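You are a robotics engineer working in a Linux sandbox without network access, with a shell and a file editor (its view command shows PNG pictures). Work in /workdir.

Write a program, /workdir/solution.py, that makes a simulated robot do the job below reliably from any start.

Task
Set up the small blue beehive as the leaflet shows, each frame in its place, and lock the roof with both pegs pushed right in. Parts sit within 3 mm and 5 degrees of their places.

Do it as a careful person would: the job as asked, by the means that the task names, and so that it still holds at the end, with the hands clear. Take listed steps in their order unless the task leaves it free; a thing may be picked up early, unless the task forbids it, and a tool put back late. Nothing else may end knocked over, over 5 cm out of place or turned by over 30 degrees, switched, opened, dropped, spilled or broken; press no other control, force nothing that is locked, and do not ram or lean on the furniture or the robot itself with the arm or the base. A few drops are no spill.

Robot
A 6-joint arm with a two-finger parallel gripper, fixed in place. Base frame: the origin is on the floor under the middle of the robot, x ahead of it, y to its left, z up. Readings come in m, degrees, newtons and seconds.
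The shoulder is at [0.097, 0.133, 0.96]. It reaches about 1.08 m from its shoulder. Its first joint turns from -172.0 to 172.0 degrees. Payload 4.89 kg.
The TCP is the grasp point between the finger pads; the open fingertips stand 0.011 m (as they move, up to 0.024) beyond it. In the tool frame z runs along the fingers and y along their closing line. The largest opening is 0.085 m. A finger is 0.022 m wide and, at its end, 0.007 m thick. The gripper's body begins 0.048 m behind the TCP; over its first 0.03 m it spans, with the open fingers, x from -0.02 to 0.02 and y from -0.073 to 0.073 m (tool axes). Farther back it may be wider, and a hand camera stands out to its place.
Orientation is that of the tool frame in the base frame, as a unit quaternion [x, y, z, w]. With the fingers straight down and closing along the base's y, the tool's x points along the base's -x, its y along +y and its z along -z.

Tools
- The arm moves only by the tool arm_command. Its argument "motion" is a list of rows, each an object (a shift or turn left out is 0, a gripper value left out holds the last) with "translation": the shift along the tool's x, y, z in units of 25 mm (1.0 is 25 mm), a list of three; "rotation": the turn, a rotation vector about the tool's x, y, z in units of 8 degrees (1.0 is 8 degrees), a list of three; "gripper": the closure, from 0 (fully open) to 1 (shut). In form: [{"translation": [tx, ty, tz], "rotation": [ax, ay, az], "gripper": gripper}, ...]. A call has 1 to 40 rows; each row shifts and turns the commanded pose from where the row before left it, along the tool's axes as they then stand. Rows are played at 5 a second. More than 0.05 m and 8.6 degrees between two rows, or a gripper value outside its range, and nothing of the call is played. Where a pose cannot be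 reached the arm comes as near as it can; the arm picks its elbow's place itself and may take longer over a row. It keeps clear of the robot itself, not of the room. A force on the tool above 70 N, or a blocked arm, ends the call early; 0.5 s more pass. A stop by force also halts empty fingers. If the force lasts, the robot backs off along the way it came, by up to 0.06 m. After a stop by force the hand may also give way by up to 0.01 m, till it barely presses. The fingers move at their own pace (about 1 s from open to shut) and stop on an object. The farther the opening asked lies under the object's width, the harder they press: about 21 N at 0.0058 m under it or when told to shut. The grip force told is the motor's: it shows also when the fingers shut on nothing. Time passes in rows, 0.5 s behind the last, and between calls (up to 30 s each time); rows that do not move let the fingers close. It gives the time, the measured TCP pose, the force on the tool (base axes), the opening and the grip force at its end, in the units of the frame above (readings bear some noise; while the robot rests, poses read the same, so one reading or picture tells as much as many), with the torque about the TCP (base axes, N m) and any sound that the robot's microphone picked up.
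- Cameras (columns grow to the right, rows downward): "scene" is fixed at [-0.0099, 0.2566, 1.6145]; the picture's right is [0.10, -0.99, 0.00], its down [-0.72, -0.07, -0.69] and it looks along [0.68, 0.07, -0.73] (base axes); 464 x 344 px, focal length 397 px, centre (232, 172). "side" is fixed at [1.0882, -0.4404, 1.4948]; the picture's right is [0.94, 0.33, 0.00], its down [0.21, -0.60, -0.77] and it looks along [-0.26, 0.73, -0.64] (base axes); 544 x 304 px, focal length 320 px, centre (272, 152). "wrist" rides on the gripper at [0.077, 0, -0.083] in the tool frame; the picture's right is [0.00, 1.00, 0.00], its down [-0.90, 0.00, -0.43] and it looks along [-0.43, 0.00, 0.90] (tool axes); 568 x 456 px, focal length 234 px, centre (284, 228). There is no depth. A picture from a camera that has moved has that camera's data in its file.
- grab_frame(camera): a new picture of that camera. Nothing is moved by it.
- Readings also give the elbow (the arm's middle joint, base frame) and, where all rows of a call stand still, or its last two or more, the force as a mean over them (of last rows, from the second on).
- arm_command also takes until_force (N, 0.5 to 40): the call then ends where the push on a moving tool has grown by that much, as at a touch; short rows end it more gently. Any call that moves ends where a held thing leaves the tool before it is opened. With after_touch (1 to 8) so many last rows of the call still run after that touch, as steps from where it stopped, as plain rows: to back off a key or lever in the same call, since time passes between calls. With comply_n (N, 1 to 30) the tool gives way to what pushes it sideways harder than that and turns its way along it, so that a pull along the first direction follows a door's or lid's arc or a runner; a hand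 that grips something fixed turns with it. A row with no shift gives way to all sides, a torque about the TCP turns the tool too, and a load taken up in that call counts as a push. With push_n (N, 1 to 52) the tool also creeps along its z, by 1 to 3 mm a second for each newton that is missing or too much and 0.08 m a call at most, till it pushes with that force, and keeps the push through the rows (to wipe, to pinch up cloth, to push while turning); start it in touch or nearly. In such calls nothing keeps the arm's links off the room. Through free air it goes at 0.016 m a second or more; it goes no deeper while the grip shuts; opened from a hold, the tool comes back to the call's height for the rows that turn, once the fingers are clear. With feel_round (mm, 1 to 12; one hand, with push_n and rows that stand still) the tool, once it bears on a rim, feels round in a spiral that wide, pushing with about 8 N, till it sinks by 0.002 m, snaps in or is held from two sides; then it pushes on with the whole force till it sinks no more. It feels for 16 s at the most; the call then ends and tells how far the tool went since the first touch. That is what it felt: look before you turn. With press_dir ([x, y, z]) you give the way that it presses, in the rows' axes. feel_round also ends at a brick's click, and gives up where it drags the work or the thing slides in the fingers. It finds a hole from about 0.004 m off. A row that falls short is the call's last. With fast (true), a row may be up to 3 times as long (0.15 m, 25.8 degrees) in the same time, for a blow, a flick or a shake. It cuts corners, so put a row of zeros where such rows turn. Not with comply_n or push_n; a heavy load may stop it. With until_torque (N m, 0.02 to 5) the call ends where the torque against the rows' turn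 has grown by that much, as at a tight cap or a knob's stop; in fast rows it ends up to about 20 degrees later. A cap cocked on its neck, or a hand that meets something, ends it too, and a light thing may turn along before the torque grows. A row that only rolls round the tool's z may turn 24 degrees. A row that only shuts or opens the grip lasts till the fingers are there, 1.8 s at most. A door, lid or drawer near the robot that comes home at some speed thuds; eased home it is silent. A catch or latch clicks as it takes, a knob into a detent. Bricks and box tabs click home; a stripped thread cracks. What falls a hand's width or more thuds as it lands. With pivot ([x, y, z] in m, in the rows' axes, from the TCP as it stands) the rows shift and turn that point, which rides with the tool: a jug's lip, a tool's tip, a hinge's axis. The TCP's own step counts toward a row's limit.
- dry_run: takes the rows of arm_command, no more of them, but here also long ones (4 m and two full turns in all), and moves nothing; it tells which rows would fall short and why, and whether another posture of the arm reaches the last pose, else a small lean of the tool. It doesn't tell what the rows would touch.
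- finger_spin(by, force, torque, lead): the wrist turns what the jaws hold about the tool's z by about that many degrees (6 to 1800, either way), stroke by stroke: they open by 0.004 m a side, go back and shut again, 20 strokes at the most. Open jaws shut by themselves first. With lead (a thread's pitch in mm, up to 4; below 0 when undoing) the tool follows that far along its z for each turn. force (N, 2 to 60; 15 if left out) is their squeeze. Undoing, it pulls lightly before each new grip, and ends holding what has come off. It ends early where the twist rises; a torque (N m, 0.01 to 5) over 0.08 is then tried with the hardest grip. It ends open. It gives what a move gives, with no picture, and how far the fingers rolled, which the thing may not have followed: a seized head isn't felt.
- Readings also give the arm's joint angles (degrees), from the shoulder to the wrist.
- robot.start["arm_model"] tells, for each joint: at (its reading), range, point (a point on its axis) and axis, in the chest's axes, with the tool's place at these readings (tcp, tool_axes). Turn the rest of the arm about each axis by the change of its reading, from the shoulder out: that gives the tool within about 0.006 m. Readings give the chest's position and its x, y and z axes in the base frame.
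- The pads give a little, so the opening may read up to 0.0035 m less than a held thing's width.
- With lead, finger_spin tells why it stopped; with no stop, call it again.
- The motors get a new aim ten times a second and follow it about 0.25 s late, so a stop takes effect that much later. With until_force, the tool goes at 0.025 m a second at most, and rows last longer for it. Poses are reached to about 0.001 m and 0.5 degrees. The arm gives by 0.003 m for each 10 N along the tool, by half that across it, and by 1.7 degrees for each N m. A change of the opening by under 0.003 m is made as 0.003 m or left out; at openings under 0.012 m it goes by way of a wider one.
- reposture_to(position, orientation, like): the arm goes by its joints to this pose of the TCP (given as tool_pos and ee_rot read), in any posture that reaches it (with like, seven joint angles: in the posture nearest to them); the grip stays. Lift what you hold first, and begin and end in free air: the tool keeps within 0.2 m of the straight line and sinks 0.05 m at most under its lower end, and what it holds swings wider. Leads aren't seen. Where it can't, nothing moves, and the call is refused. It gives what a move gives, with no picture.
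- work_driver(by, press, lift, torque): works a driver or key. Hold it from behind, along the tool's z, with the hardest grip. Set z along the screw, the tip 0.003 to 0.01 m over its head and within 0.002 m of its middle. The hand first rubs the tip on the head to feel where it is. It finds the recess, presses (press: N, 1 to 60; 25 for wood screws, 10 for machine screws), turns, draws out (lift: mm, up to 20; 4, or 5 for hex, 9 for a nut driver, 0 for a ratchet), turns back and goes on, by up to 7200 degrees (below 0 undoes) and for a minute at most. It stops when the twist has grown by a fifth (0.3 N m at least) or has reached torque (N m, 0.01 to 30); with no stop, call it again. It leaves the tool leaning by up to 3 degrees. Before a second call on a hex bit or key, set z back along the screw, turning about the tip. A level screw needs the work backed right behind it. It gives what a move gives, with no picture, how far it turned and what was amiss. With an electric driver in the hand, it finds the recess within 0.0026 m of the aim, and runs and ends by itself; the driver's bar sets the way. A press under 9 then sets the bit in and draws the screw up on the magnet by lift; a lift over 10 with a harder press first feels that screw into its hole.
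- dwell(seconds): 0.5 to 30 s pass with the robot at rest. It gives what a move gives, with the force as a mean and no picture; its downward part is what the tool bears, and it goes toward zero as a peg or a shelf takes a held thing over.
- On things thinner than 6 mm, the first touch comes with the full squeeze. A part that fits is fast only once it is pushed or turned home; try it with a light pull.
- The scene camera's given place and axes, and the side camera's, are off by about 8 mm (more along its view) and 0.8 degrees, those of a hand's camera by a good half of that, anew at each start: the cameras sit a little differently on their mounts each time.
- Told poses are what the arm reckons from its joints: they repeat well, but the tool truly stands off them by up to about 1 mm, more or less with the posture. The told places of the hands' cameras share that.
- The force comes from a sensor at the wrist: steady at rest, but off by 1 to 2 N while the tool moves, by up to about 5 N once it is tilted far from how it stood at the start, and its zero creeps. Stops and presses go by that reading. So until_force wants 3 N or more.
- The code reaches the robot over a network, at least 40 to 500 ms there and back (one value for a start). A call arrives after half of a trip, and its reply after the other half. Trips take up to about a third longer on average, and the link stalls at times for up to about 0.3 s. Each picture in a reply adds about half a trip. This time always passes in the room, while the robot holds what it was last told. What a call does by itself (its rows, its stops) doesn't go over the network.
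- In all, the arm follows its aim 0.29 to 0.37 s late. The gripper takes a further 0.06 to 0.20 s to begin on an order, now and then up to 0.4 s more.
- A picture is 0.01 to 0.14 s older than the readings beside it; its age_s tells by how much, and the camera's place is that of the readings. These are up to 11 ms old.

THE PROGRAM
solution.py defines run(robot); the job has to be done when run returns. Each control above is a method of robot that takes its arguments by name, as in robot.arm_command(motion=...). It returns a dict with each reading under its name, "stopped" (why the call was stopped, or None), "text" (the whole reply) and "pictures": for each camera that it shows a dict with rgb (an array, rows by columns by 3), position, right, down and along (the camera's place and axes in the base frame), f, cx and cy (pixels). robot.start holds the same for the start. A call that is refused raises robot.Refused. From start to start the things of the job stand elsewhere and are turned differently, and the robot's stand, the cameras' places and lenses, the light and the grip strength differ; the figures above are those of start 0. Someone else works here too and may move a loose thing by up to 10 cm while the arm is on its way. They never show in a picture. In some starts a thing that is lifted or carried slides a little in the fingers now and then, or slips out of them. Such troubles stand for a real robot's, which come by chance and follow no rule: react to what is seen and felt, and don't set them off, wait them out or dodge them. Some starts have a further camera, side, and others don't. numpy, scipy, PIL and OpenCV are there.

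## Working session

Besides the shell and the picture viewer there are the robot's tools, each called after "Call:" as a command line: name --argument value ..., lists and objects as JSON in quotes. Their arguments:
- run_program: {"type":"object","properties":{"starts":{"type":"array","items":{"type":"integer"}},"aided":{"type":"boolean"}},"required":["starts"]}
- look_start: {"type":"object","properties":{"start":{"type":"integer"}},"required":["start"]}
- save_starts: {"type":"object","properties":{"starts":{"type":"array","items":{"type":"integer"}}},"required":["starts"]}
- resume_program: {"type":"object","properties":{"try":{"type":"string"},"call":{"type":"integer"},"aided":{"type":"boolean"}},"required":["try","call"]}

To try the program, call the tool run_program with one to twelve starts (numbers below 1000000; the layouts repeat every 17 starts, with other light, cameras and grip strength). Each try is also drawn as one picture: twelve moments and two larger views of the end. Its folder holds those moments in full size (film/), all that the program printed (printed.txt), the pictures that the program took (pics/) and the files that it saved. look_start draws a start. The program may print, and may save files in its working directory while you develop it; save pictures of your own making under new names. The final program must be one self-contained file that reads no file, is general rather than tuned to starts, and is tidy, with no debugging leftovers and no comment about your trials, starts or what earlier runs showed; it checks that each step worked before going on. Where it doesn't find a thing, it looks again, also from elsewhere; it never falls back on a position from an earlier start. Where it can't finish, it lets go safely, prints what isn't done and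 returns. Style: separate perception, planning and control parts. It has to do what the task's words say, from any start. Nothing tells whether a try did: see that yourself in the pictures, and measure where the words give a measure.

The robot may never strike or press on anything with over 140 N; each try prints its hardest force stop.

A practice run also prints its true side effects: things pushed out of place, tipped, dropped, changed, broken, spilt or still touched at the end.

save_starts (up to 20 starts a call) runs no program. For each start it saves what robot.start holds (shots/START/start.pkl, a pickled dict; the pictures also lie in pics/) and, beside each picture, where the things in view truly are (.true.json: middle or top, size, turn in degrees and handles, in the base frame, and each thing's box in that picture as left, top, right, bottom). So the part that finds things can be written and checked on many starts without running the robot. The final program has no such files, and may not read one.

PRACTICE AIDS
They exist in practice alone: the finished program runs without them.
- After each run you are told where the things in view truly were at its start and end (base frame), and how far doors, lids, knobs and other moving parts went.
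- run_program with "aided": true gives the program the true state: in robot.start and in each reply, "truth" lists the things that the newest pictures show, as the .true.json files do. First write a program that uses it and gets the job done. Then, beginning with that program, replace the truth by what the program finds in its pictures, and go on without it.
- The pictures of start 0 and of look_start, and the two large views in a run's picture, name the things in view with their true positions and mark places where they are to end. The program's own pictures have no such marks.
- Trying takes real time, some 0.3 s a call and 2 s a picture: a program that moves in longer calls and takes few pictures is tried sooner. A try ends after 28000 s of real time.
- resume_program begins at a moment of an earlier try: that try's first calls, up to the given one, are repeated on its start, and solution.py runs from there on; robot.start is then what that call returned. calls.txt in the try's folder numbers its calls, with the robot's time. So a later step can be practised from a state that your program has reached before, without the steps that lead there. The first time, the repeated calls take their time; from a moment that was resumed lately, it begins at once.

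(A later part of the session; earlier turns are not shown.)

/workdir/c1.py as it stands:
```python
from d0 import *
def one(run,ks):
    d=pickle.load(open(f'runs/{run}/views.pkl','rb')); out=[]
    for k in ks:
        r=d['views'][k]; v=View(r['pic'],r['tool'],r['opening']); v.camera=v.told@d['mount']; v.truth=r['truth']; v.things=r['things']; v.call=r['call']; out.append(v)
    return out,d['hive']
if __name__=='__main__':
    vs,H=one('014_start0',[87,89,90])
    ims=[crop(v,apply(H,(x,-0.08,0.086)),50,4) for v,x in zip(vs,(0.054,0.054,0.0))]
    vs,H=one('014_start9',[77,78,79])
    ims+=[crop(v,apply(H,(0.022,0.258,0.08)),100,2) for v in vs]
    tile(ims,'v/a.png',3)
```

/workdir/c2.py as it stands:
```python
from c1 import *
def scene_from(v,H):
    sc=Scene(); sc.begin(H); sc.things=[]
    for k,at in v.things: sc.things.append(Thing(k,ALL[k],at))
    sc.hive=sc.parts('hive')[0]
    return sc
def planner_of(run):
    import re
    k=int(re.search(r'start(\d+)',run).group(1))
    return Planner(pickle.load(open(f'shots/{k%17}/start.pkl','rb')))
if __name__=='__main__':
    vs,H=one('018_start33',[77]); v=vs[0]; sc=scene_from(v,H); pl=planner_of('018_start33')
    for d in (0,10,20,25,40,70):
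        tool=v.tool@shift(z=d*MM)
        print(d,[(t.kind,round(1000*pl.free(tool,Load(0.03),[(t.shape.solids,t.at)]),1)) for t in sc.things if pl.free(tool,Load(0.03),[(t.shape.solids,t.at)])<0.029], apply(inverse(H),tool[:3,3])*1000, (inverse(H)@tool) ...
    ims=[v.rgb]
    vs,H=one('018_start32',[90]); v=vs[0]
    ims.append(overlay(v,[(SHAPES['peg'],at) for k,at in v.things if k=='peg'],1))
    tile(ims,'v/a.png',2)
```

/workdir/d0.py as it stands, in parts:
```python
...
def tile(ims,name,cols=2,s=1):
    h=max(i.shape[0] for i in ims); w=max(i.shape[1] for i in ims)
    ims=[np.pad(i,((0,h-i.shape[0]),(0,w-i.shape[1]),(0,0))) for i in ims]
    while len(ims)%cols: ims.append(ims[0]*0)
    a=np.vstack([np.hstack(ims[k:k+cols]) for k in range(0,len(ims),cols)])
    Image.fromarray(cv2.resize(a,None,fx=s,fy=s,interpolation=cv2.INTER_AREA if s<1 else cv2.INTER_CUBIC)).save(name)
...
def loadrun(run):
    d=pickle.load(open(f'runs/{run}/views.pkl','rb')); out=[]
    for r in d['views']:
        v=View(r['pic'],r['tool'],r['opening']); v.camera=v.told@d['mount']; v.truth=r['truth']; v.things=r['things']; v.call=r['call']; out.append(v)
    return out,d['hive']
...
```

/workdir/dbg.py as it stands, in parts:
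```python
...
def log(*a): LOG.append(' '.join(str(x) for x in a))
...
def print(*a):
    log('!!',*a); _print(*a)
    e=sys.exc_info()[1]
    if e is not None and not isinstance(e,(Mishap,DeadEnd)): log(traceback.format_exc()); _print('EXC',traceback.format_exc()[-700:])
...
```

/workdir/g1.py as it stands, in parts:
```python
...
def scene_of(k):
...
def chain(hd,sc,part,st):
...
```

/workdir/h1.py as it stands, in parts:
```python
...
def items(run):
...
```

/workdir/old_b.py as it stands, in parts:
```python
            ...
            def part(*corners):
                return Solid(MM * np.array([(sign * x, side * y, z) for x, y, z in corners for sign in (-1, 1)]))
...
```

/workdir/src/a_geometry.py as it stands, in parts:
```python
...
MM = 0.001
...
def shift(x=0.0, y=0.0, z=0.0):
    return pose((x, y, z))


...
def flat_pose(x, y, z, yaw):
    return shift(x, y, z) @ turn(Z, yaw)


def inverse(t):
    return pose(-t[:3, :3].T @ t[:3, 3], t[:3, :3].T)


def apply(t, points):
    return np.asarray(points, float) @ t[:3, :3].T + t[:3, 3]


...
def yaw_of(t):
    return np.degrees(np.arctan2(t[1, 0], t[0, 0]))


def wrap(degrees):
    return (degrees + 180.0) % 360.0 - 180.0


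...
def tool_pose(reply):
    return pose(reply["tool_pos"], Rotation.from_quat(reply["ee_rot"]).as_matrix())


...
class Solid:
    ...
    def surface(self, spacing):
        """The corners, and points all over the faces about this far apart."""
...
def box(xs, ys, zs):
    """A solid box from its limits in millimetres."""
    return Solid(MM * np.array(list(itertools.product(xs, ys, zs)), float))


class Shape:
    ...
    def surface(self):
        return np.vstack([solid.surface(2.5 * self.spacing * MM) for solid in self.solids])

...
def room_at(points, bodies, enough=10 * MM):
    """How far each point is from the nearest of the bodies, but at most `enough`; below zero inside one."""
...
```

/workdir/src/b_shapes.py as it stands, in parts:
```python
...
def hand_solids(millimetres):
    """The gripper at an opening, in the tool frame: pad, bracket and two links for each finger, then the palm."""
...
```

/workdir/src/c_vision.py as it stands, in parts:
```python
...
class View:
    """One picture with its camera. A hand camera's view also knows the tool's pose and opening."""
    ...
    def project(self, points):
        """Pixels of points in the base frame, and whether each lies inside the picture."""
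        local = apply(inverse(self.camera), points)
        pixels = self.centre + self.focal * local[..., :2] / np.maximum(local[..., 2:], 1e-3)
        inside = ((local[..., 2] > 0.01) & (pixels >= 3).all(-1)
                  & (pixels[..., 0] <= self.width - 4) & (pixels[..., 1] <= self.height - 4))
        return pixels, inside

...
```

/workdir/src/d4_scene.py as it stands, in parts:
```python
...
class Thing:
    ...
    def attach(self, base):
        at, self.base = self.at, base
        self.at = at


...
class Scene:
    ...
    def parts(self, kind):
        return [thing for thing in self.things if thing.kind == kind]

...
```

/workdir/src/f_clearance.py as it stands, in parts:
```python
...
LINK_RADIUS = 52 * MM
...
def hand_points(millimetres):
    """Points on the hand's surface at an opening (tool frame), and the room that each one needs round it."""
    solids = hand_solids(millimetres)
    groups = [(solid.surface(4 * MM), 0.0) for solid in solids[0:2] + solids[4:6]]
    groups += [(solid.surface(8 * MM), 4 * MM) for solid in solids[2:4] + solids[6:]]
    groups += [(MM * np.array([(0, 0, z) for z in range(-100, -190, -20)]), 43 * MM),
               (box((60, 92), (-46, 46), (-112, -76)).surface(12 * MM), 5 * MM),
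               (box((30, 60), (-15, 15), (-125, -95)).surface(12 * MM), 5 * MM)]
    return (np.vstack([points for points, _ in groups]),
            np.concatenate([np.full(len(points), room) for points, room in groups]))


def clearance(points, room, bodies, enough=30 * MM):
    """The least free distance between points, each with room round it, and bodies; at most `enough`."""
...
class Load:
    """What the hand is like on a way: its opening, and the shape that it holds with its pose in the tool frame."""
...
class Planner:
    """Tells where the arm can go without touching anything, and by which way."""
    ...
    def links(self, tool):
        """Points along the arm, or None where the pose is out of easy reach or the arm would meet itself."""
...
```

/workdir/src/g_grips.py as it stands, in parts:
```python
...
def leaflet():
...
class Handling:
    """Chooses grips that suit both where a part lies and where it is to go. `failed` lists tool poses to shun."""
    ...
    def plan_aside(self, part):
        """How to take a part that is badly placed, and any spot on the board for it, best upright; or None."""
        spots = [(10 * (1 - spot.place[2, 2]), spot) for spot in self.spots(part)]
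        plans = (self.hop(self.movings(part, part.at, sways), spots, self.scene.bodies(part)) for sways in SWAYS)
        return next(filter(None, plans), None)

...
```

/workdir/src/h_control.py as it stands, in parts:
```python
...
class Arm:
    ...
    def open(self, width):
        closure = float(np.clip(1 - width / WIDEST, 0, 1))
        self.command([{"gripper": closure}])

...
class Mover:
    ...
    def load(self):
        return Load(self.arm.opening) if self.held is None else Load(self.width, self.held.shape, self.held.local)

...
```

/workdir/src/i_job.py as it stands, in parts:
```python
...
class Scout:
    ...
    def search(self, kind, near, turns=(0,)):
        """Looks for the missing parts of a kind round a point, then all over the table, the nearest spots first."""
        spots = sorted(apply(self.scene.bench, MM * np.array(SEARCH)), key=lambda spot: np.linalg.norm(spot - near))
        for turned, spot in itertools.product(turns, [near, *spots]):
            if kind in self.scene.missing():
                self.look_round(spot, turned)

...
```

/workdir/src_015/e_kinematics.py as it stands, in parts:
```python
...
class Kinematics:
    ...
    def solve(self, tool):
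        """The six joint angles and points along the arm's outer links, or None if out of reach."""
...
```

```bash
cd /workdir && cat > r5.py <<'E'
from c2 import *
run='023_start67'
vs,H=loadrun(run); v=vs[90]; sc=scene_from(v,H); pl=planner_of(run)
for d in (0,10,20,22,25,40,70):
    tool=v.tool@shift(z=d*MM)
    L=Load(0.03); P=apply(tool,L.points); links=pl.links(tool)
    out=[]
    for t in sc.things:
        r=room_at(P,[(t.shape.solids,t.at)],0.08)-L.room; k=r.argmin()
        rl=room_at(links,[(t.shape.solids,t.at)],0.12)-LINK_RADIUS
        if r[k]<0.029 or rl.min()<0.03: out.append((t.kind,round(r[k]*1000,1),(L.points[k]*1000).round(),round(rl.min()*1000),rl.argmin()))
    print(d,out, apply(inverse(H),tool[:3,3])*1000, (inverse(H)@tool)[:3,2],(inverse(H)@tool)[:3,0], pl.arm.solve(tool)[0])
tile([vs[90].rgb,vs[91].rgb],'v/a.png',2)
E
python r5.py; sed -n 276,286p runs/023_start67/calls.txt | cut -c1-400; ls runs/023_start67/film
```

```text
0 [('roof', np.float64(10.0), array([   0.,    0., -100.]), 68, np.int64(0))] [  46.26 -138.83   95.4 ] [ 0.03 -0.07 -1.  ] [ 0.42 -0.9   0.08] [  8.3   32.7   92.41 122.84  93.89 -61.64]
10 [('roof', np.float64(7.4), array([   0.,    0., -100.]), 68, np.int64(0))] [  46.57 -139.56   85.43] [ 0.03 -0.07 -1.  ] [ 0.42 -0.9   0.08] [  8.25  33.43  92.95 124.12  93.9  -61.7 ]
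20 [('roof', np.float64(7.2), array([   0.,    0., -100.]), 68, np.int64(0))] [  46.88 -140.28   75.47] [ 0.03 -0.07 -1.  ] [ 0.42 -0.9   0.08] [  8.19  34.18  93.45 125.38  93.9  -61.76]
22 [('roof', np.float64(7.3), array([   0.,    0., -100.]), 68, np.int64(0))] [  46.94 -140.42   73.47] [ 0.03 -0.07 -1.  ] [ 0.42 -0.9   0.08] [  8.17  34.33  93.55 125.63  93.9  -61.77]
25 [('roof', np.float64(7.6), array([   0.,    0., -100.]), 68, np.int64(0))] [  47.03 -140.64   70.48] [ 0.03 -0.07 -1.  ] [ 0.42 -0.9   0.08] [  8.16  34.57  93.69 126.    93.9  -61.79]
40 [('roof', np.float64(7.2), array([   0.,    0., -120.]), 68, np.int64(0)), ('peg', np.float64(17.9), array([-11.,  15.,  23.]), 68, np.int64(0))] [  47.5  -141.72   55.53] [ 0.03 -0.07 -1.  ] [ 0.42 -0.9   0.08] [  8.06  35.76  94.36 127.87  93.9  -61.88]
70 [('hive', np.float64(26.4), array([ -8., -29.,   9.]), 68, np.int64(0)), ('board', np.float64(2.2), array([-11., -22.,  23.]), 68, np.int64(0)), ('roof', np.float64(7.4), array([   0.,    0., -160.]), 41, np.int64(0)), ('crown board', np.float64(27.8), array([   0.,    0., -100.]), 68, np.int64(0)), ('peg', np.float64(7.4), array([ 8., 15., 13.]), 68, np.int64(0))] [  48.42 -143.89   25.62] [ 0.03 -0.07 -1.  ] [ 0.42 -0.9   0.08] [  7.88  38.31  95.46 131.53  93.91 -62.06]
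276 594.8 s arm_command
277 596.4 s arm_command
278 596.4 s grab_frame
279 598.1 s arm_command
280 600.3 s arm_command
281 601.5 s arm_command
282 603.5 s arm_command
283 607.8 s arm_command
284 607.9 s grab_frame
285 613.6 s arm_command
286 613.7 s grab_frame
00_0s.png
01_32s.png
02_58s.png
03_116s.png
04_150s.png
05_194s.png
06_245s.png
07_303s.png
08_378s.png
09_498s.png
10_629s.png
11_778s.png
```

View /workdir/v/a.png

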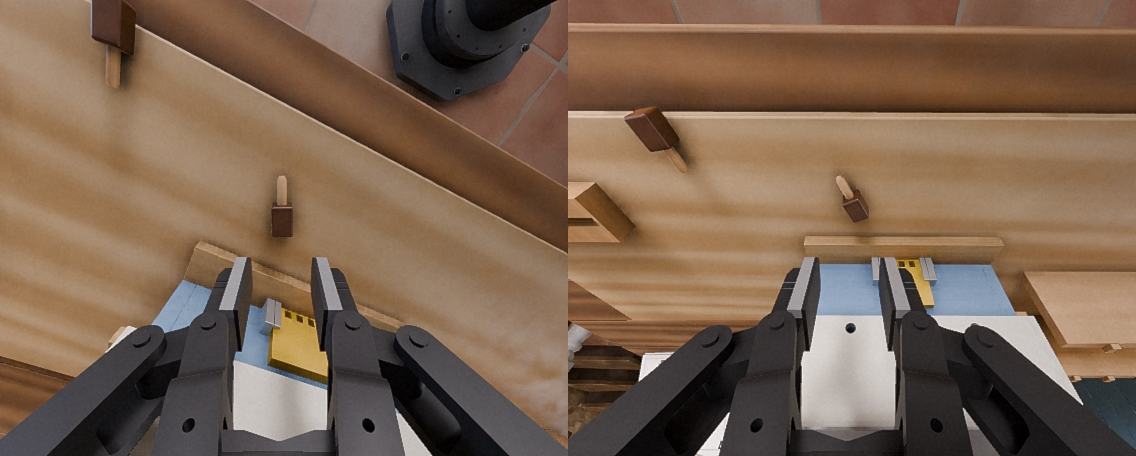

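```bash
cd /workdir && cat > r6.py <<'E'
from c2 import *
ims=[]
for k in (0,3,5,8):
    st=pickle.load(open(f'shots/{k}/start.pkl','rb')); T=tool_pose(st)
    for n,p in st['pictures'].items():
        if n=='wrist': continue
        v=View(p); c=v.project(apply(T,[(0,0,-0.09)]))[0][0]; s=6
        im=cv2.resize(v.rgb,None,fx=s,fy=s,interpolation=cv2.INTER_CUBIC)
        P,R=hand_points(85)
        for q,r in zip(P,R):
            if r>0.02:
                w=apply(T,q); px=v.project(np.array([w]))[0][0]; rad=r*v.focal/np.linalg.norm(w-v.eye)
                cv2.circle(im,tuple(((px+0.5)*s).astype(int)),int(rad*s),(255,0,0),1)
        for so in hand_solids(85):
            cv2.polylines(im,[cv2.convexHull(((v.project(apply(T,so.corners))[0]+0.5)*s).astype(np.int32))],True,(0,255,0),1)
        im=np.pad(im,((400,400),(400,400),(0,0))); x,y=((c+0.5)*s).astype(int)+400
        ims.append(im[y-330:y+330,x-330:x+330])
print(len(ims)); tile(ims[:6],'v/a.png',3,0.9)
E
python r6.py
```

```text
8
```

View /workdir/v/a.png

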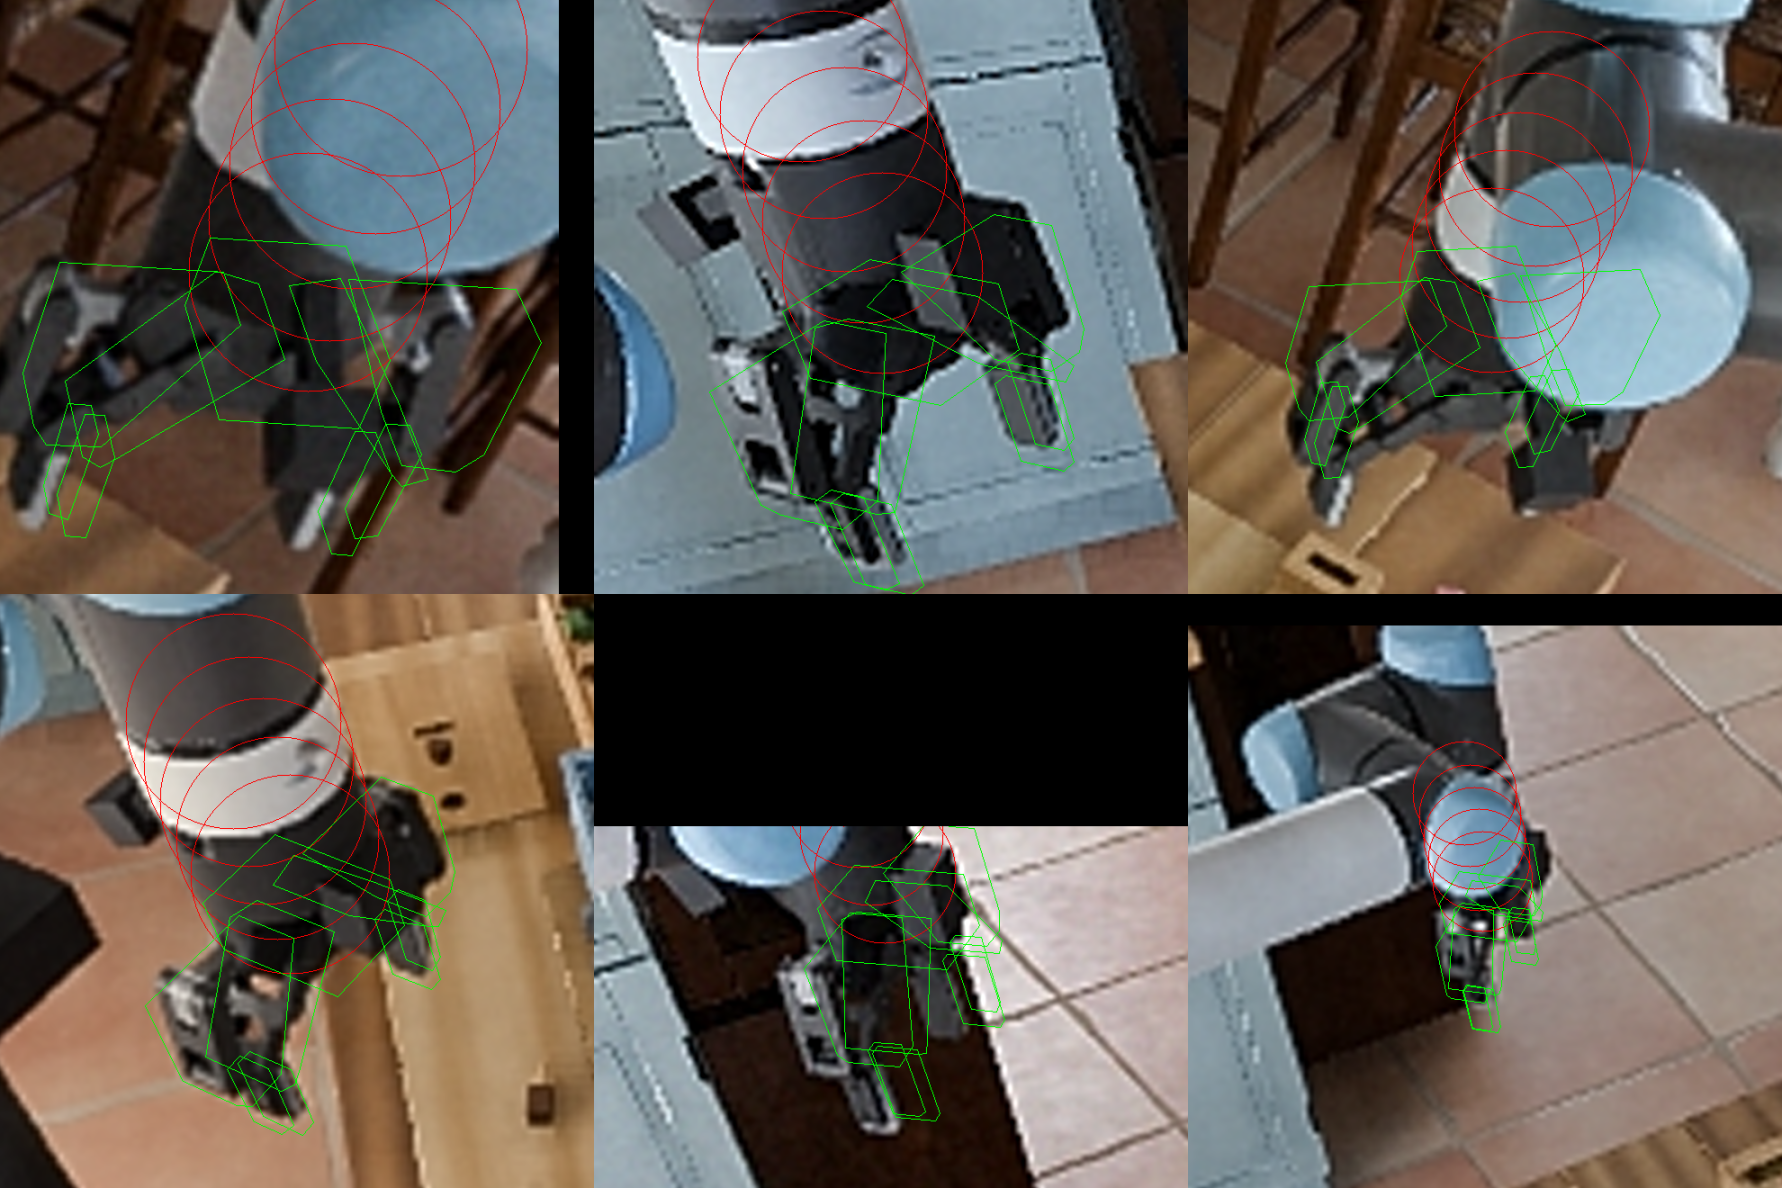

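```bash
cd /workdir && cat > r7.py <<'E'
from c2 import *
B=box((-38,38),(-43,43),(-150,-78)).surface(6*MM)
S=MM*np.array([(0,0,z) for z in range(-100,-190,-20)])
rows=[]
for f in sorted(glob.glob('runs/0[12]*/views.pkl')):
    run=f.split('/')[1]
    if run<'014': continue
    d=pickle.load(open(f,'rb'))
    for i,r in enumerate(d['views']):
        if 'things' not in r or r['tool'] is None: continue
        for k,at in r['things']:
            if k not in ('roof','hive','rack','crown board'): continue
            b=[(ALL[k].solids,at)]
            cb=clearance(apply(r['tool'],B),0,b); cs=clearance(apply(r['tool'],S),43*MM,b)
            if min(cb,cs)<0.012: rows.append((round(cb*1000,1),round(cs*1000,1),run,i,k))
for r in sorted(rows)[:25]: print(r)
print(len(rows))
E
python r7.py; grep -h "fingers met\|did not get through\|met something" runs/0[12]*/printed.txt | sort | uniq -c
```

```text
(np.float64(-2.3), np.float64(14.3), '021_start57', 106, 'hive')
(np.float64(-1.6), np.float64(13.1), '021_start57', 106, 'crown board')
(np.float64(0.7), np.float64(13.8), '023_start69', 115, 'roof')
(np.float64(0.8), np.float64(12.7), '023_start69', 114, 'roof')
(np.float64(1.1), np.float64(10.1), '019_start49', 141, 'crown board')
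(np.float64(1.1), np.float64(10.1), '019_start49', 142, 'crown board')
(np.float64(1.3), np.float64(12.0), '019_start49', 141, 'hive')
(np.float64(1.3), np.float64(12.0), '019_start49', 142, 'hive')
(np.float64(1.4), np.float64(9.4), '019_start50', 118, 'roof')
(np.float64(2.1), np.float64(12.3), '014_start5', 85, 'roof')
(np.float64(2.5), np.float64(13.0), '014_start16', 81, 'roof')
(np.float64(2.9), np.float64(15.2), '021_start52', 127, 'roof')
(np.float64(2.9), np.float64(16.1), '018_start35', 88, 'roof')
(np.float64(3.0), np.float64(15.4), '021_start52', 126, 'roof')
(np.float64(3.1), np.float64(13.4), '014_start1', 82, 'roof')
(np.float64(3.2), np.float64(16.4), '018_start35', 87, 'roof')
(np.float64(3.7), np.float64(14.1), '014_start10', 87, 'roof')
(np.float64(4.8), np.float64(11.4), '019_start43', 143, 'roof')
(np.float64(4.8), np.float64(15.2), '014_start2', 86, 'roof')
(np.float64(6.1), np.float64(11.7), '019_start43', 142, 'roof')
(np.float64(6.3), np.float64(6.0), '023_start73', 133, 'roof')
(np.float64(6.6), np.float64(6.5), '015_start22', 105, 'roof')
(np.float64(7.1), np.float64(13.2), '015_start22', 104, 'roof')
(np.float64(7.3), np.float64(7.2), '023_start73', 134, 'roof')
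(np.float64(7.4), np.float64(7.2), '015_start22', 106, 'roof')
58
      1 feeder in slot 5: the fingers met something at the feeder
      1 gate in its guides: the arm did not get through
      1 gave up (the arm did not get through); not done: honey frame in slot 4, wax frame in slot 2, wax frame in slot 3, feeder in slot 5, crown board on the hive, cork in the round hole, queen cage in the slot, roof on the hive, left peg in, right peg in
      4 honey frame in slot 1: the honey frame met something on its way
      1 left peg in: the arm did not get through
      3 left peg in: the fingers met something at the peg
      8 right peg in: the fingers met something at the peg
      1 wax frame in slot 2: the fingers met something at the wax frame
      2 wax frame in slot 2: the wax frame met something on its way
      1 while putting it back: the arm did not get through
```

```bash
cd /workdir && cat > r8.py <<'E'
from c2 import *
import re
B=box((-38,38),(-43,43),(-150,-78)).surface(6*MM)
for f in sorted(glob.glob('runs/0[12]*/log.txt')):
    L=open(f).read().split('\n'); run=f.split('/')[1]
    for n,l in enumerate(L):
        if 'fingers met something' in l or 'did not get through' in l:
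            k=max(j for j in range(n) if 'feel False' in L[j] or 'follow False' in L[j])
            vv=[re.search(r' v\[?(\d+)',x) for x in L[:k]]; i=int([m for m in vv if m][-1].group(1))
            print(run,l[:60],L[k][:110])
            d=pickle.load(open(f'runs/{run}/views.pkl','rb')); r=d['views'][i]
            if 'feel' not in L[k] or 'things' not in r: continue
            left=np.array(re.search(r'left=\[(.*?)\]',L[k]).group(1).split(),float)
            H=d['hive']; print('     view',i,apply(inverse(H),r['tool'][:3,3])*1000,'z',(inverse(H)@r['tool'])[:3,2],'x',(inverse(H)@r['tool'])[:3,0])
            ld=Load(r['opening'])
            for dz in (0,20,40,max(0,70-left[2])):
                T=r['tool']@shift(z=dz*MM)
                print('       ',dz,[(kk,round(1000*clearance(apply(T,ld.points),ld.room,[(ALL[kk].solids,at)])),round(1000*clearance(apply(T,B),0,[(ALL[kk].solids,at)]))) for kk,at in r['things'] if kk in('roof','hive')])
E
python r8.py 2>&1 | cut -c1-220
```

```text
012_start10 !! feeder in slot 5: the fingers met something at the feeder    #172 feel False left=[1.3 0.7 6.0 0.0 -1.8 0.1] F=[0.3 0.1 0.6] M=[-0.01  0.04  0.  ]
     view 64 [ 72.9    1.05 140.53] z [-0. -0. -1.] x [-0. -1.  0.]
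        0 [('hive', 1, 30), ('roof', 30, 30)]
        20 [('hive', -6, 30), ('roof', 30, 30)]
        40 [('hive', -6, 30), ('roof', 30, 30)]
        64.0 [('hive', -9, 30), ('roof', 30, 30)]
012_start3 !! left peg in: the arm did not get through    #280 follow False left=[3.2 0.8 2.7 -0.2 1.3 0.3]
015_start20 !! gate in its guides: the arm did not get through    #45 follow False left=[11.0 0.9 25.3 -0.0 -0.4 -0.0]
015_start26 !! right peg in: the fingers met something at the peg    #285 feel False left=[0.4 -0.6 3.9 -0.1 -0.0 0.2] F=[ 0.3 -0.6  0.6] M=[ 0.02 -0.03 -0.03]
     view 93 [174.76 -53.48  94.11] z [-0.09 -0.34 -0.93] x [-0.04  0.94 -0.34]
        0 [('hive', 25, 30), ('roof', 3, 23)]
        20 [('hive', 21, 30), ('roof', 0, 23)]
        40 [('hive', 12, 30), ('roof', 1, 23)]
        66.1 [('hive', 1, 29), ('roof', 0, 21)]
015_start26 !! right peg in: the fingers met something at the peg    #291 feel False left=[0.4 -1.2 5.3 -0.2 -0.2 0.4] F=[-0.1  0.   0. ] M=[ 0.01  0.01 -0.02]
     view 94 [175.69 -45.38  91.61] z [-0.09 -0.42 -0.9 ] x [-0.04  0.91 -0.42]
        0 [('hive', 26, 30), ('roof', 3, 24)]
        20 [('hive', 21, 30), ('roof', 1, 24)]
        40 [('hive', 11, 30), ('roof', 3, 24)]
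        64.7 [('hive', 2, 28), ('roof', 1, 22)]
015_start26 !! right peg in: the fingers met something at the peg    #297 feel False left=[-0.1 -1.8 4.8 -0.0 -0.2 0.4] F=[-0.4 -0.7 -0.3] M=[ 0.07 -0.04 -0.02]
     view 95 [175.52 -45.95  92.04] z [-0.09 -0.42 -0.9 ] x [-0.04  0.91 -0.42]
        0 [('hive', 26, 30), ('roof', 3, 24)]
        20 [('hive', 21, 30), ('roof', 1, 24)]
        40 [('hive', 11, 30), ('roof', 3, 24)]
        65.2 [('hive', 2, 28), ('roof', 1, 22)]
015_start26 !! right peg in: the fingers met something at the peg    #303 feel False left=[0.2 -1.8 3.4 -0.4 -0.5 0.3] F=[-0.1 -0.4  0. ] M=[ 0.02  0.   -0.01]
     view 96 [175.13 -45.04  91.57] z [-0.09 -0.42 -0.9 ] x [-0.04  0.91 -0.42]
        0 [('hive', 25, 30), ('roof', 2, 23)]
        20 [('hive', 21, 30), ('roof', 0, 23)]
        40 [('hive', 11, 30), ('roof', 3, 23)]
        66.6 [('hive', 2, 26), ('roof', 0, 21)]
015_start26 !! right peg in: the fingers met something at the peg    #309 feel False left=[1.2 -1.0 3.3 -0.4 -0.1 0.3] F=[-0.2 -0.4  0.2] M=[ 0.   -0.03  0.01]
     view 97 [175.89 -44.87  92.23] z [-0.09 -0.41 -0.91] x [-0.04  0.91 -0.41]
        0 [('hive', 26, 30), ('roof', 3, 24)]
        20 [('hive', 22, 30), ('roof', 1, 24)]
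        40 [('hive', 12, 30), ('roof', 3, 24)]
        66.7 [('hive', 2, 28), ('roof', 1, 22)]
015_start26 !! right peg in: the fingers met something at the peg    #315 feel False left=[-0.5 -1.1 4.9 -0.6 -0.1 0.2] F=[-0.4 -0.1 -0.2] M=[ 0.   -0.01 -0.02]
     view 98 [176.21 -45.05  91.52] z [-0.1  -0.42 -0.9 ] x [-0.04  0.91 -0.42]
        0 [('hive', 27, 30), ('roof', 4, 25)]
        20 [('hive', 22, 30), ('roof', 2, 25)]
        40 [('hive', 12, 30), ('roof', 4, 25)]
        65.1 [('hive', 3, 28), ('roof', 2, 23)]
015_start26 !! right peg in: the fingers met something at the peg    #321 feel False left=[0.5 -0.9 5.3 -0.1 0.1 0.1] F=[ 0.4 -0.1  0.3] M=[-0.06  0.    0.01]
     view 99 [175.89 -45.08  91.6 ] z [-0.1  -0.42 -0.9 ] x [-0.04  0.91 -0.42]
        0 [('hive', 26, 30), ('roof', 4, 25)]
        20 [('hive', 22, 30), ('roof', 2, 25)]
        40 [('hive', 12, 30), ('roof', 4, 24)]
        64.7 [('hive', 2, 29), ('roof', 1, 22)]
016_start0 !! err Mishap('the arm did not get through')    #164 follow False left=[0.5 0.2 6.1 -0.6 0.4 0.0]
016_start0 !! err Mishap('the arm did not get through')    #166 follow False left=[0.1 -0.1 -5.8 0.2 0.1 0.1]
016_start17 !! err Mishap('the fingers met something at the wax frame')    #94 feel False left=[1.5 0.7 7.1 0.1 -0.0 -0.1] F=[-0.2 -0.7  0.4] M=[ 0.12 -0.03  0.01]
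     view 35 [-182.38   30.14  183.54] z [-0. -0. -1.] x [-0. -1.  0.]
        0 [('hive', 30, 30), ('roof', 30, 30)]
        20 [('hive', 30, 30), ('roof', 30, 30)]
        40 [('hive', 30, 30), ('roof', 30, 30)]
        62.9 [('hive', 30, 30), ('roof', 30, 30)]
016_start17 !! err Mishap('the fingers met something at the wax frame')    #100 feel False left=[2.1 0.3 6.9 0.0 -0.1 -0.1] F=[0.4 0.  0.1] M=[0.05 0.05 0.  ]
     view 36 [-182.45   30.77  183.03] z [-0. -0. -1.] x [-0. -1.  0.]
        0 [('hive', 30, 30), ('roof', 30, 30)]
        20 [('hive', 30, 30), ('roof', 30, 30)]
        40 [('hive', 30, 30), ('roof', 30, 30)]
        63.1 [('hive', 30, 30), ('roof', 30, 30)]
018_start26 !! wax frame in slot 2: the fingers met something at the wax    #113 feel False left=[0.0 -0.1 6.6 -0.0 -0.2 0.0] F=[ 1.1 -0.2  1. ] M=[0.01 0.19 0.01]
     view 42 [ 34.2   -0.3  156.08] z [ 0.    0.01 -1.  ] x [-0.01 -1.   -0.01]
        0 [('hive', 30, 30), ('roof', 30, 30)]
        20 [('hive', 30, 30), ('roof', 30, 30)]
        40 [('hive', 24, 30), ('roof', 30, 30)]
        63.4 [('hive', 11, 30), ('roof', 30, 30)]
018_start33 !! left peg in: the fingers met something at the peg    #234 feel False left=[0.6 1.1 47.5 -0.1 0.3 -0.1] F=[-1.1  0.4 -0.5] M=[-0.11 -0.12  0.01]
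     view 77 [  46.36 -139.47   96.56] z [ 0.03 -0.08 -1.  ] x [ 0.43 -0.9   0.09]
        0 [('hive', 30, 30), ('roof', 12, 16)]
        20 [('hive', 30, 30), ('roof', 9, 1)]
        40 [('hive', 30, 23), ('roof', 9, 1)]
        22.5 [('hive', 30, 30), ('roof', 9, 2)]
019_start41 !! gave up (the arm did not get through); not done: honey fr    #194 follow False left=[1.7 -1.8 -57.1 -0.4 -0.2 -0.0]
019_start43 !! left peg in: the fingers met something at the peg    #351 feel False left=[-0.4 -0.3 5.0 -0.2 -0.3 0.0] F=[0.7 0.8 0.5] M=[-0.14  0.01  0.05]
     view 118 [173.01 -43.97  90.92] z [-0.09 -0.42 -0.9 ] x [-0.04  0.91 -0.42]
        0 [('hive', 25, 30), ('roof', 3, 22)]
        20 [('hive', 20, 30), ('roof', 1, 22)]
        40 [('hive', 11, 30), ('roof', 3, 22)]
        65.0 [('hive', 1, 26), ('roof', 1, 20)]
020_start60 !! right peg in: the fingers met something at the peg    #453 feel False left=[1.6 -0.9 40.1 -0.3 0.6 0.3] F=[-1.5 -0.1  1.6] M=[ 0.11 -0.14  0.08]
     view 159 [ 121.06 -125.71   97.2 ] z [ 0.01  0.05 -1.  ] x [ 0.59 -0.81 -0.03]
        0 [('hive', 30, 30), ('roof', 9, 23)]
        20 [('hive', 30, 30), ('roof', 8, 5)]
        40 [('hive', 26, 30), ('roof', 7, 5)]
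        29.9 [('hive', 30, 30), ('roof', 7, 5)]
021_start57 !! while putting it back: the arm did not get through    #156 follow False left=[-3.8 -0.9 5.5 0.1 -0.8 -0.0]
023_start67 !! left peg in: the fingers met something at the peg    #281 feel False left=[1.4 0.6 47.8 0.2 0.9 0.3] F=[-0.2 -1.   2.2] M=[ 0.19 -0.04 -0.01]
     view 90 [  46.26 -138.83   95.4 ] z [ 0.03 -0.07 -1.  ] x [ 0.42 -0.9   0.08]
        0 [('hive', 30, 30), ('roof', 10, 15)]
        20 [('hive', 30, 30), ('roof', 7, 0)]
        40 [('hive', 30, 22), ('roof', 7, 1)]
        22.200000000000003 [('hive', 30, 30), ('roof', 7, 1)]
```

```bash
cd /workdir && cat g1.py; cat c1.py | head -40
```

```text
from d0 import *
import sys
from multiprocessing import Pool
LAY={};START={}
for k in range(17):
    d={}
    for f in sorted(glob.glob(f'shots/{k}/pics/*.true.json')):
        t=json.load(open(f)); t=t if isinstance(t,list) else t.get('things',t)
        for o in t: d[(o['name'],tuple(o['centre']))]=o
    LAY[k]=list(d.values()); START[k]=pickle.load(open(f'shots/{k}/start.pkl','rb'))
K={'roof':'roof','crown':'crown board','feeder':'feeder','honey':'honey frame','wax':'wax frame','gate':'gate','cage':'queen cage','cork':'cork','peg':'peg'}
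def scene_of(k):
    g=[o for o in LAY[k] if o['name']=='entrance gate'][0]['centre']
    H=flat_pose(g[0]-0.124,g[1]+0.298,0.752,-45)@shift(0,0.0165,0)
    sc=Scene(); sc.begin(H); sc.things.append(Thing('board',BOARD,H@shift(y=-0.0547)))
    for o in LAY[k]:
        n=NAMES.get(o['name'])
        if n in K:
            at=truth_pose(o)
            if n=='cage' and o['tilt']>40:
                at=flat_pose(*o['centre'][:2],0.740,o['yaw']+180)@resting(SHAPES['queen cage'],turn(Y,86)); at[:2,3]+=np.array(o['centre'][:2])-apply(at,(0,0,0.027))[:2]
            sc.things.append(Thing(K[n],SHAPES[K[n]],at))
    sc.things.append(Thing('rack',RACK,sc.parts('feeder')[0].at@shift(z=-0.097)))
    sc.things.append(Thing('holder',HOLDER,sc.parts('gate')[0].at))
    return sc
def chain(hd,sc,part,st):
    out=''
    for hop in range(4):
        r=hd.plan(part,st)
        if r is None: return out+' NONE'
        o,to=r; out+=f' {o.cost:.1f}'
        if to is st: return out
        out+=f' >{to.place[0,3]*1000:.0f},z{to.place[2,2]:.1f} w{o.grip.width*1000:.0f}'; part.at=sc.parts('board')[0].at@to.place
    return out+' LOOP'
def job(k):
    sc=scene_of(k); pl=Planner(START[k]); hd=Handling(pl,sc); out=f'{k:2d}'; t=time.time()
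    for st in leaflet():
        site=sc.parts(st.site)[0]; c=[p for p in sc.parts(st.kind) if p.base is None]
        if not c: out+=f' | {st.kind[:4]} unseen'; continue
        part=c[0]; out+=f' | {st.kind[:3]}'+chain(hd,sc,part,st)
        part.at=site.at@st.place; part.attach(site)
    return out+' %.1fs'%(time.time()-t)
if __name__=='__main__':
    with Pool(2) as p: print('\n'.join(p.map(job,range(17),1)))
from d0 import *
def one(run,ks):
    d=pickle.load(open(f'runs/{run}/views.pkl','rb')); out=[]
    for k in ks:
        r=d['views'][k]; v=View(r['pic'],r['tool'],r['opening']); v.camera=v.told@d['mount']; v.truth=r['truth']; v.things=r['things']; v.call=r['call']; out.append(v)
    return out,d['hive']
if __name__=='__main__':
    vs,H=one('014_start0',[87,89,90])
    ims=[crop(v,apply(H,(x,-0.08,0.086)),50,4) for v,x in zip(vs,(0.054,0.054,0.0))]
    vs,H=one('014_start9',[77,78,79])
    ims+=[crop(v,apply(H,(0.022,0.258,0.08)),100,2) for v in vs]
    tile(ims,'v/a.png',3)
```

```bash
cd /workdir && cp -r src src_023 && python g1.py > g1_old.txt; cat g1_old.txt | cut -c1-230; python - <<'E'
import re
p='/workdir/src/f_clearance.py'; s=open(p).read()
s=s.replace("""               (box((60, 92), (-46, 46), (-112, -76)).surface(12 * MM), 5 * MM),
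""","""               (box((-38, 38), (-43, 43), (-130, -78)).surface(12 * MM), 5 * MM),
               (box((60, 92), (-46, 46), (-112, -76)).surface(12 * MM), 5 * MM),
""")
open(p,'w').write(s)
E
python g1.py > g1_new.txt; cat g1_new.txt | cut -c1-230
```

```text
 0 | gat 0.1 | hon 3.0 | hon 0.0 | wax 0.6 | wax 0.6 | fee 3.0 | cro 0.0 | cor 0.0 | que 0.7 >-87,z0.1 w30 3.7 | roo 0.6 | peg 0.1 | peg 1.7 3.7s
 1 | gat 0.1 | hon 3.0 | hon 0.0 | wax 0.6 | wax 0.6 | fee 3.0 | cro 0.0 | cor 0.0 | que 0.4 >-27,z0.1 w30 3.8 | roo 1.4 | peg 0.7 >61,z1.0 w16 0.1 | peg 0.8 8.1s
 2 | gat 0.1 | hon 3.0 | hon 0.0 | wax 0.6 | wax 0.6 | fee 3.0 | cro 0.0 | cor 0.0 | que 0.0 | roo 0.9 | peg 0.7 >61,z1.0 w16 0.1 | peg 0.3 2.6s
 3 | gat 0.1 | hon 3.0 | hon 0.0 | wax 0.6 | wax 0.6 | fee 3.0 | cro 0.0 | cor 0.0 | que 0.0 | roo 0.1 | peg 0.7 | peg 0.1 0.7s
 4 | gat 0.1 | hon 3.0 | hon 0.0 | wax 0.6 | wax 0.6 | fee 3.0 | cro 0.0 | cor 0.0 | que 0.6 | roo 1.1 | peg 0.7 >61,z1.0 w16 0.1 | peg 1.1 3.3s
 5 | gat 0.1 | hon 3.0 | hon 0.0 | wax 0.6 | wax 0.6 | fee 3.0 | cro 1.1 | cor 0.0 | que 0.0 | roo 1.5 | peg 2.0 >61,z1.0 w16 0.1 | peg 0.1 2.0s
 6 | gat 0.1 | hon 3.0 | hon 0.0 | wax 0.6 | wax 0.6 | fee 3.0 | cro 1.0 | cor 0.0 | que 0.0 | roo 0.4 | peg 0.7 >60,z1.0 w16 0.1 | peg 0.1 2.8s
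 7 | gat 0.1 | hon 3.0 | hon 0.0 | wax 0.6 | wax 0.6 | fee 3.0 | cro 0.0 | cor 0.0 | que 0.0 | roo 0.2 | peg 0.1 | peg 0.1 0.7s
 8 | gat 0.1 | hon 3.0 | hon 0.0 | wax 0.6 | wax 0.6 | fee 3.0 | cro 0.0 | cor 0.0 | que 0.0 | roo 0.1 | peg 0.1 | peg 1.1 0.7s
 9 | gat 0.1 | hon 3.0 | hon 0.0 | wax 0.6 | wax 0.6 | fee 3.0 | cro 0.0 | cor 0.0 | que 0.1 | roo 1.5 | peg 2.7 | peg 0.7 >61,z1.0 w16 0.1 2.9s
10 | gat 0.1 | hon 3.0 | hon 0.0 | wax 0.6 | wax 0.6 | fee 3.0 | cro 0.0 | cor 0.0 | que 0.0 | roo 0.1 | peg 0.6 | peg 0.7 >61,z1.0 w16 0.2 2.6s
11 | gat 0.1 | hon 3.0 | hon 0.0 | wax 0.6 | wax 0.6 | fee 3.0 | cro 1.5 | cor 0.0 | que 1.0 >0,z1.0 w30 0.0 | roo 1.4 | peg 0.2 | peg 0.1 4.8s
12 | gat 0.1 | hon 3.0 | hon 0.0 | wax 0.6 | wax 0.6 | fee 3.0 | cro 0.0 | cor 0.0 | que 0.0 | roo 0.1 | peg 0.7 | peg 0.1 0.7s
13 | gat 0.1 | hon 3.0 | hon 0.0 | wax 0.6 | wax 0.6 | fee 3.0 | cro 0.7 | cor 0.0 | que 0.0 | roo 0.3 | peg 0.1 | peg 0.1 0.7s
14 | gat 0.1 | hon 3.0 | hon 0.0 | wax 0.6 | wax 0.6 | fee 3.0 | cro 0.0 | cor 0.0 | que 0.1 | roo 0.8 | peg 0.1 | peg 0.1 0.7s
15 | gat 0.1 | hon 3.0 | hon 0.0 | wax 0.6 | wax 0.6 | fee 3.0 | cro 0.0 | cor 0.0 | que 0.0 | roo 0.9 | peg 2.7 | peg 0.2 0.8s
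16 | gat 0.1 | hon 3.0 | hon 0.0 | wax 0.6 | wax 0.6 | fee 3.0 | cro 0.0 | cor 0.0 | que 0.0 | roo 5.3 | peg 0.7 >60,z1.0 w16 0.1 | peg 0.1 2.8s
 0 | gat 0.1 | hon 3.0 | hon 0.0 | wax 0.6 | wax 0.6 | fee 3.0 | cro 0.0 | cor 0.0 | que 0.7 >-87,z0.1 w30 3.7 | roo 0.6 | peg 0.1 | peg 1.7 4.0s
 1 | gat 0.1 | hon 3.0 | hon 0.0 | wax 0.6 | wax 0.6 | fee 3.0 | cro 0.0 | cor 0.0 | que 0.4 >-27,z0.1 w30 3.8 | roo 1.4 | peg 0.7 >61,z1.0 w16 0.2 | peg 0.8 7.6s
 2 | gat 0.1 | hon 3.0 | hon 0.0 | wax 0.6 | wax 0.6 | fee 3.0 | cro 0.0 | cor 0.0 | que 0.0 | roo 0.9 | peg 0.7 >61,z1.0 w16 0.1 | peg 0.3 3.0s
 3 | gat 0.1 | hon 3.0 | hon 0.0 | wax 0.6 | wax 0.6 | fee 3.0 | cro 0.0 | cor 0.0 | que 0.0 | roo 0.1 | peg 0.7 | peg 0.1 0.8s
 4 | gat 0.1 | hon 3.0 | hon 0.0 | wax 0.6 | wax 0.6 | fee 3.0 | cro 0.0 | cor 0.0 | que 0.6 | roo 1.1 | peg 0.7 >61,z1.0 w16 0.1 | peg 1.1 3.7s
 5 | gat 0.1 | hon 3.0 | hon 0.0 | wax 0.6 | wax 0.6 | fee 3.0 | cro 1.1 | cor 0.0 | que 0.0 | roo 1.5 | peg 2.0 >61,z1.0 w16 0.1 | peg 0.1 2.2s
 6 | gat 0.1 | hon 3.0 | hon 0.0 | wax 0.6 | wax 0.6 | fee 3.0 | cro 1.0 | cor 0.0 | que 0.0 | roo 0.4 | peg 0.7 >60,z1.0 w16 0.1 | peg 0.1 3.0s
 7 | gat 0.1 | hon 3.0 | hon 0.0 | wax 0.6 | wax 0.6 | fee 3.0 | cro 0.0 | cor 0.0 | que 0.0 | roo 0.2 | peg 0.1 | peg 0.1 0.8s
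 8 | gat 0.1 | hon 3.0 | hon 0.0 | wax 0.6 | wax 0.6 | fee 3.0 | cro 0.0 | cor 0.0 | que 0.0 | roo 0.1 | peg 0.1 | peg 1.1 0.8s
 9 | gat 0.1 | hon 3.0 | hon 0.0 | wax 0.6 | wax 0.6 | fee 3.0 | cro 0.0 | cor 0.0 | que 0.1 | roo 1.5 | peg 2.7 | peg 0.7 >61,z1.0 w16 0.1 3.2s
10 | gat 0.1 | hon 3.0 | hon 0.0 | wax 0.6 | wax 0.6 | fee 3.0 | cro 0.0 | cor 0.0 | que 0.0 | roo 0.1 | peg 0.6 | peg 0.7 >61,z1.0 w16 0.2 2.9s
11 | gat 0.1 | hon 3.0 | hon 0.0 | wax 0.6 | wax 0.6 | fee 3.0 | cro 1.5 | cor 0.0 | que 1.0 >0,z1.0 w30 0.0 | roo 1.4 | peg 0.2 | peg 0.1 5.7s
12 | gat 0.1 | hon 3.0 | hon 0.0 | wax 0.6 | wax 0.6 | fee 3.0 | cro 0.0 | cor 0.0 | que 0.0 | roo 0.1 | peg 0.7 | peg 0.1 0.8s
13 | gat 0.1 | hon 3.0 | hon 0.0 | wax 0.6 | wax 0.6 | fee 3.0 | cro 0.7 | cor 0.0 | que 0.0 | roo 0.3 | peg 0.1 | peg 0.1 0.8s
14 | gat 0.1 | hon 3.0 | hon 0.0 | wax 0.6 | wax 0.6 | fee 3.0 | cro 0.0 | cor 0.0 | que 0.1 | roo 0.8 | peg 0.1 | peg 0.1 0.9s
15 | gat 0.1 | hon 3.0 | hon 0.0 | wax 0.6 | wax 0.6 | fee 3.0 | cro 0.0 | cor 0.0 | que 0.0 | roo 0.9 | peg 2.7 | peg 0.2 0.9s
16 | gat 0.1 | hon 3.0 | hon 0.0 | wax 0.6 | wax 0.6 | fee 3.0 | cro 0.0 | cor 0.0 | que 0.0 | roo 5.3 | peg 0.7 >61,z1.0 w16 0.1 | peg 0.1 3.1s
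```

```bash
cd /workdir && cat > g4.py <<'E'
from g1 import *
for k in range(17):
    sc=scene_of(k); H=sc.bench
    print(k,[(t.kind[:4],tuple((apply(inverse(H),t.middle)[:2]*1000).round().astype(int).tolist()),round(wrap(yaw_of(inverse(H)@t.at)))) for t in sc.things if t.kind in('peg','cork','queen cage','roof','crown board')], (apply(inverse(H),Planner(START[k]).arm.foot)*1000).round())
E
python g4.py
```

```text
0 [('crow', (-269, -144), 0), ('quee', (472, -36), 15), ('cork', (304, -186), 150), ('roof', (236, 57), 96), ('peg', (27, -149), -76), ('peg', (98, -177), 124)] [-192. -722.  208.]
1 [('crow', (-368, -152), 23), ('quee', (478, -155), 2), ('cork', (284, -185), 1), ('roof', (326, 31), 177), ('peg', (94, -155), 131), ('peg', (190, -85), 93)] [ -92. -772.  208.]
2 [('crow', (-361, -175), 1), ('quee', (380, -94), 10), ('cork', (237, -142), -179), ('roof', (230, 59), -98), ('peg', (87, -198), 138), ('peg', (187, -141), 48)] [-192. -722.  208.]
3 [('crow', (-269, -144), 0), ('quee', (393, -213), -59), ('cork', (221, -194), 122), ('roof', (301, 92), 133), ('peg', (93, -135), 74), ('peg', (180, -160), 0)] [-142. -572.  208.]
4 [('crow', (-270, -144), 0), ('quee', (415, -111), 20), ('cork', (259, -104), -177), ('roof', (247, 57), 97), ('peg', (40, -225), 171), ('peg', (108, -180), 102)] [-192. -772.  208.]
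5 [('crow', (-247, -164), 179), ('quee', (344, -218), -64), ('cork', (293, -82), -101), ('roof', (255, 78), -6), ('peg', (91, -127), -95), ('peg', (203, -122), -84)] [-192. -722.  208.]
6 [('crow', (-294, -179), -180), ('quee', (404, -100), 122), ('cork', (282, -211), 138), ('roof', (310, 72), -123), ('peg', (109, -208), 139), ('peg', (181, -207), -77)] [-192. -622.  208.]
7 [('crow', (-381, -150), 5), ('quee', (342, -214), 149), ('cork', (271, -190), -169), ('roof', (305, 102), -167), ('peg', (136, -161), 0), ('peg', (178, -134), -42)] [ -42. -672.  208.]
8 [('crow', (-290, -130), 13), ('quee', (182, -96), 51), ('cork', (235, -164), 0), ('roof', (313, 70), 96), ('peg', (96, -188), -75), ('peg', (194, -191), -167)] [ -92. -572.  208.]
9 [('crow', (-269, -144), 0), ('quee', (410, -183), 28), ('cork', (251, -193), 44), ('roof', (320, 82), 53), ('peg', (103, -165), 128), ('peg', (168, -97), -177)] [-142. -773.  208.]
10 [('crow', (-270, -145), 0), ('quee', (413, -96), -86), ('cork', (253, -80), -50), ('roof', (292, 72), -17), ('peg', (99, -149), -92), ('peg', (173, -92), -171)] [ -43. -572.  208.]
11 [('crow', (-285, -118), -177), ('quee', (469, -176), -6), ('cork', (323, -207), -103), ('roof', (292, 73), -178), ('peg', (80, -180), 55), ('peg', (170, -47), 31)] [ -42. -772.  208.]
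12 [('crow', (-257, -130), 10), ('quee', (419, -178), -51), ('cork', (301, -192), 160), ('roof', (258, -10), -10), ('peg', (89, -155), 79), ('peg', (180, -161), 0)] [ -42. -572.  208.]
13 [('crow', (-349, -152), 154), ('quee', (156, -215), 130), ('cork', (305, -180), -76), ('roof', (283, 70), -48), ('peg', (98, -212), -53), ('peg', (185, -148), -15)] [ -92. -673.  208.]
14 [('crow', (-327, -164), -5), ('quee', (342, -193), -141), ('cork', (276, -198), -147), ('roof', (276, 49), -88), ('peg', (39, -147), 38), ('peg', (207, -167), -95)] [ -92. -772.  208.]
15 [('crow', (-269, -144), 0), ('quee', (346, -83), 119), ('cork', (218, -205), 15), ('roof', (316, 90), -117), ('peg', (90, -169), 127), ('peg', (192, -111), 30)] [-142. -672.  208.]
16 [('crow', (-269, -144), 0), ('quee', (416, -210), -28), ('cork', (247, -195), -57), ('roof', (311, 39), 131), ('peg', (55, -157), -154), ('peg', (187, -203), 9)] [-242. -722.  208.]
```

```bash
cd /workdir && cat > g5.py <<'E'
from g1 import *
def job(n):
    rng=np.random.default_rng(n); k=n%17
    sc=scene_of(k); pl=Planner(START[k]); hd=Handling(pl,sc); steps=leaflet()
    for st in steps[:9]:
        site=sc.parts(st.site)[0]; part=[p for p in sc.parts(st.kind) if p.base is None][0]
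        part.at=site.at@st.place; part.attach(site)
    peg=sc.parts('peg')[0]; sc.things.remove(sc.parts('peg')[1])
    while True:
        peg.at=sc.bench@flat_pose(rng.uniform(-0.05,0.2),rng.uniform(-0.17,-0.02),0.008,rng.uniform(0,360))
        if clearance(apply(peg.at,peg.shape.surface),0,[b for t in sc.things if t.kind in('hive','roof','holder') for b in [(t.shape.solids,t.at)]])>0.008: break
    at=peg.at; before=hd.plan_aside(peg) is not None
    roof=sc.parts('roof')[0]; roof.at=sc.hive.at@steps[9].place; roof.attach(sc.hive)
    t=time.time(); c=chain(hd,sc,peg,steps[10]); peg.at=at
    aside='NONE' not in c or hd.plan_aside(peg) is not None
    p=apply(inverse(sc.bench),peg.middle)*1000
    return f'{k:2d} {p[0]:.0f} {p[1]:.0f} yaw {yaw_of(inverse(sc.bench)@at):.0f} before={before} after={c} aside={aside} {time.time()-t:.0f}s'
if __name__=='__main__':
    with Pool(2) as p: r=p.map(job,range(120),1)
    print('\n'.join(x for x in r if 'NONE' in x or 'False' in x or 'LOOP' in x)); print(len(r))
E
time python g5.py
```

```text
12 -4 -118 yaw 83 before=True after= NONE aside=False 8s
 1 -21 -123 yaw -95 before=True after= NONE aside=False 9s
11 162 -37 yaw -84 before=False after= 1.1 >61,z1.0 w16 0.2 aside=True 2s
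13 136 -56 yaw 167 before=False after= NONE aside=False 7s
15 144 -19 yaw -177 before=False after= NONE aside=False 8s
 4 127 -29 yaw 24 before=False after= 1.2 >61,z1.0 w16 0.1 aside=True 1s
 4 146 -70 yaw 107 before=False after= 1.1 aside=True 0s
 5 126 -40 yaw 150 before=False after= NONE aside=False 4s
 9 -37 -120 yaw 94 before=True after= NONE aside=False 8s
14 193 -77 yaw -155 before=False after= 0.7 >61,z1.0 w16 0.1 aside=True 3s
 2 161 -66 yaw 78 before=False after= 0.6 aside=True 0s
120
real	3m12.362s
user	6m18.477s
sys	0m0.054s
```

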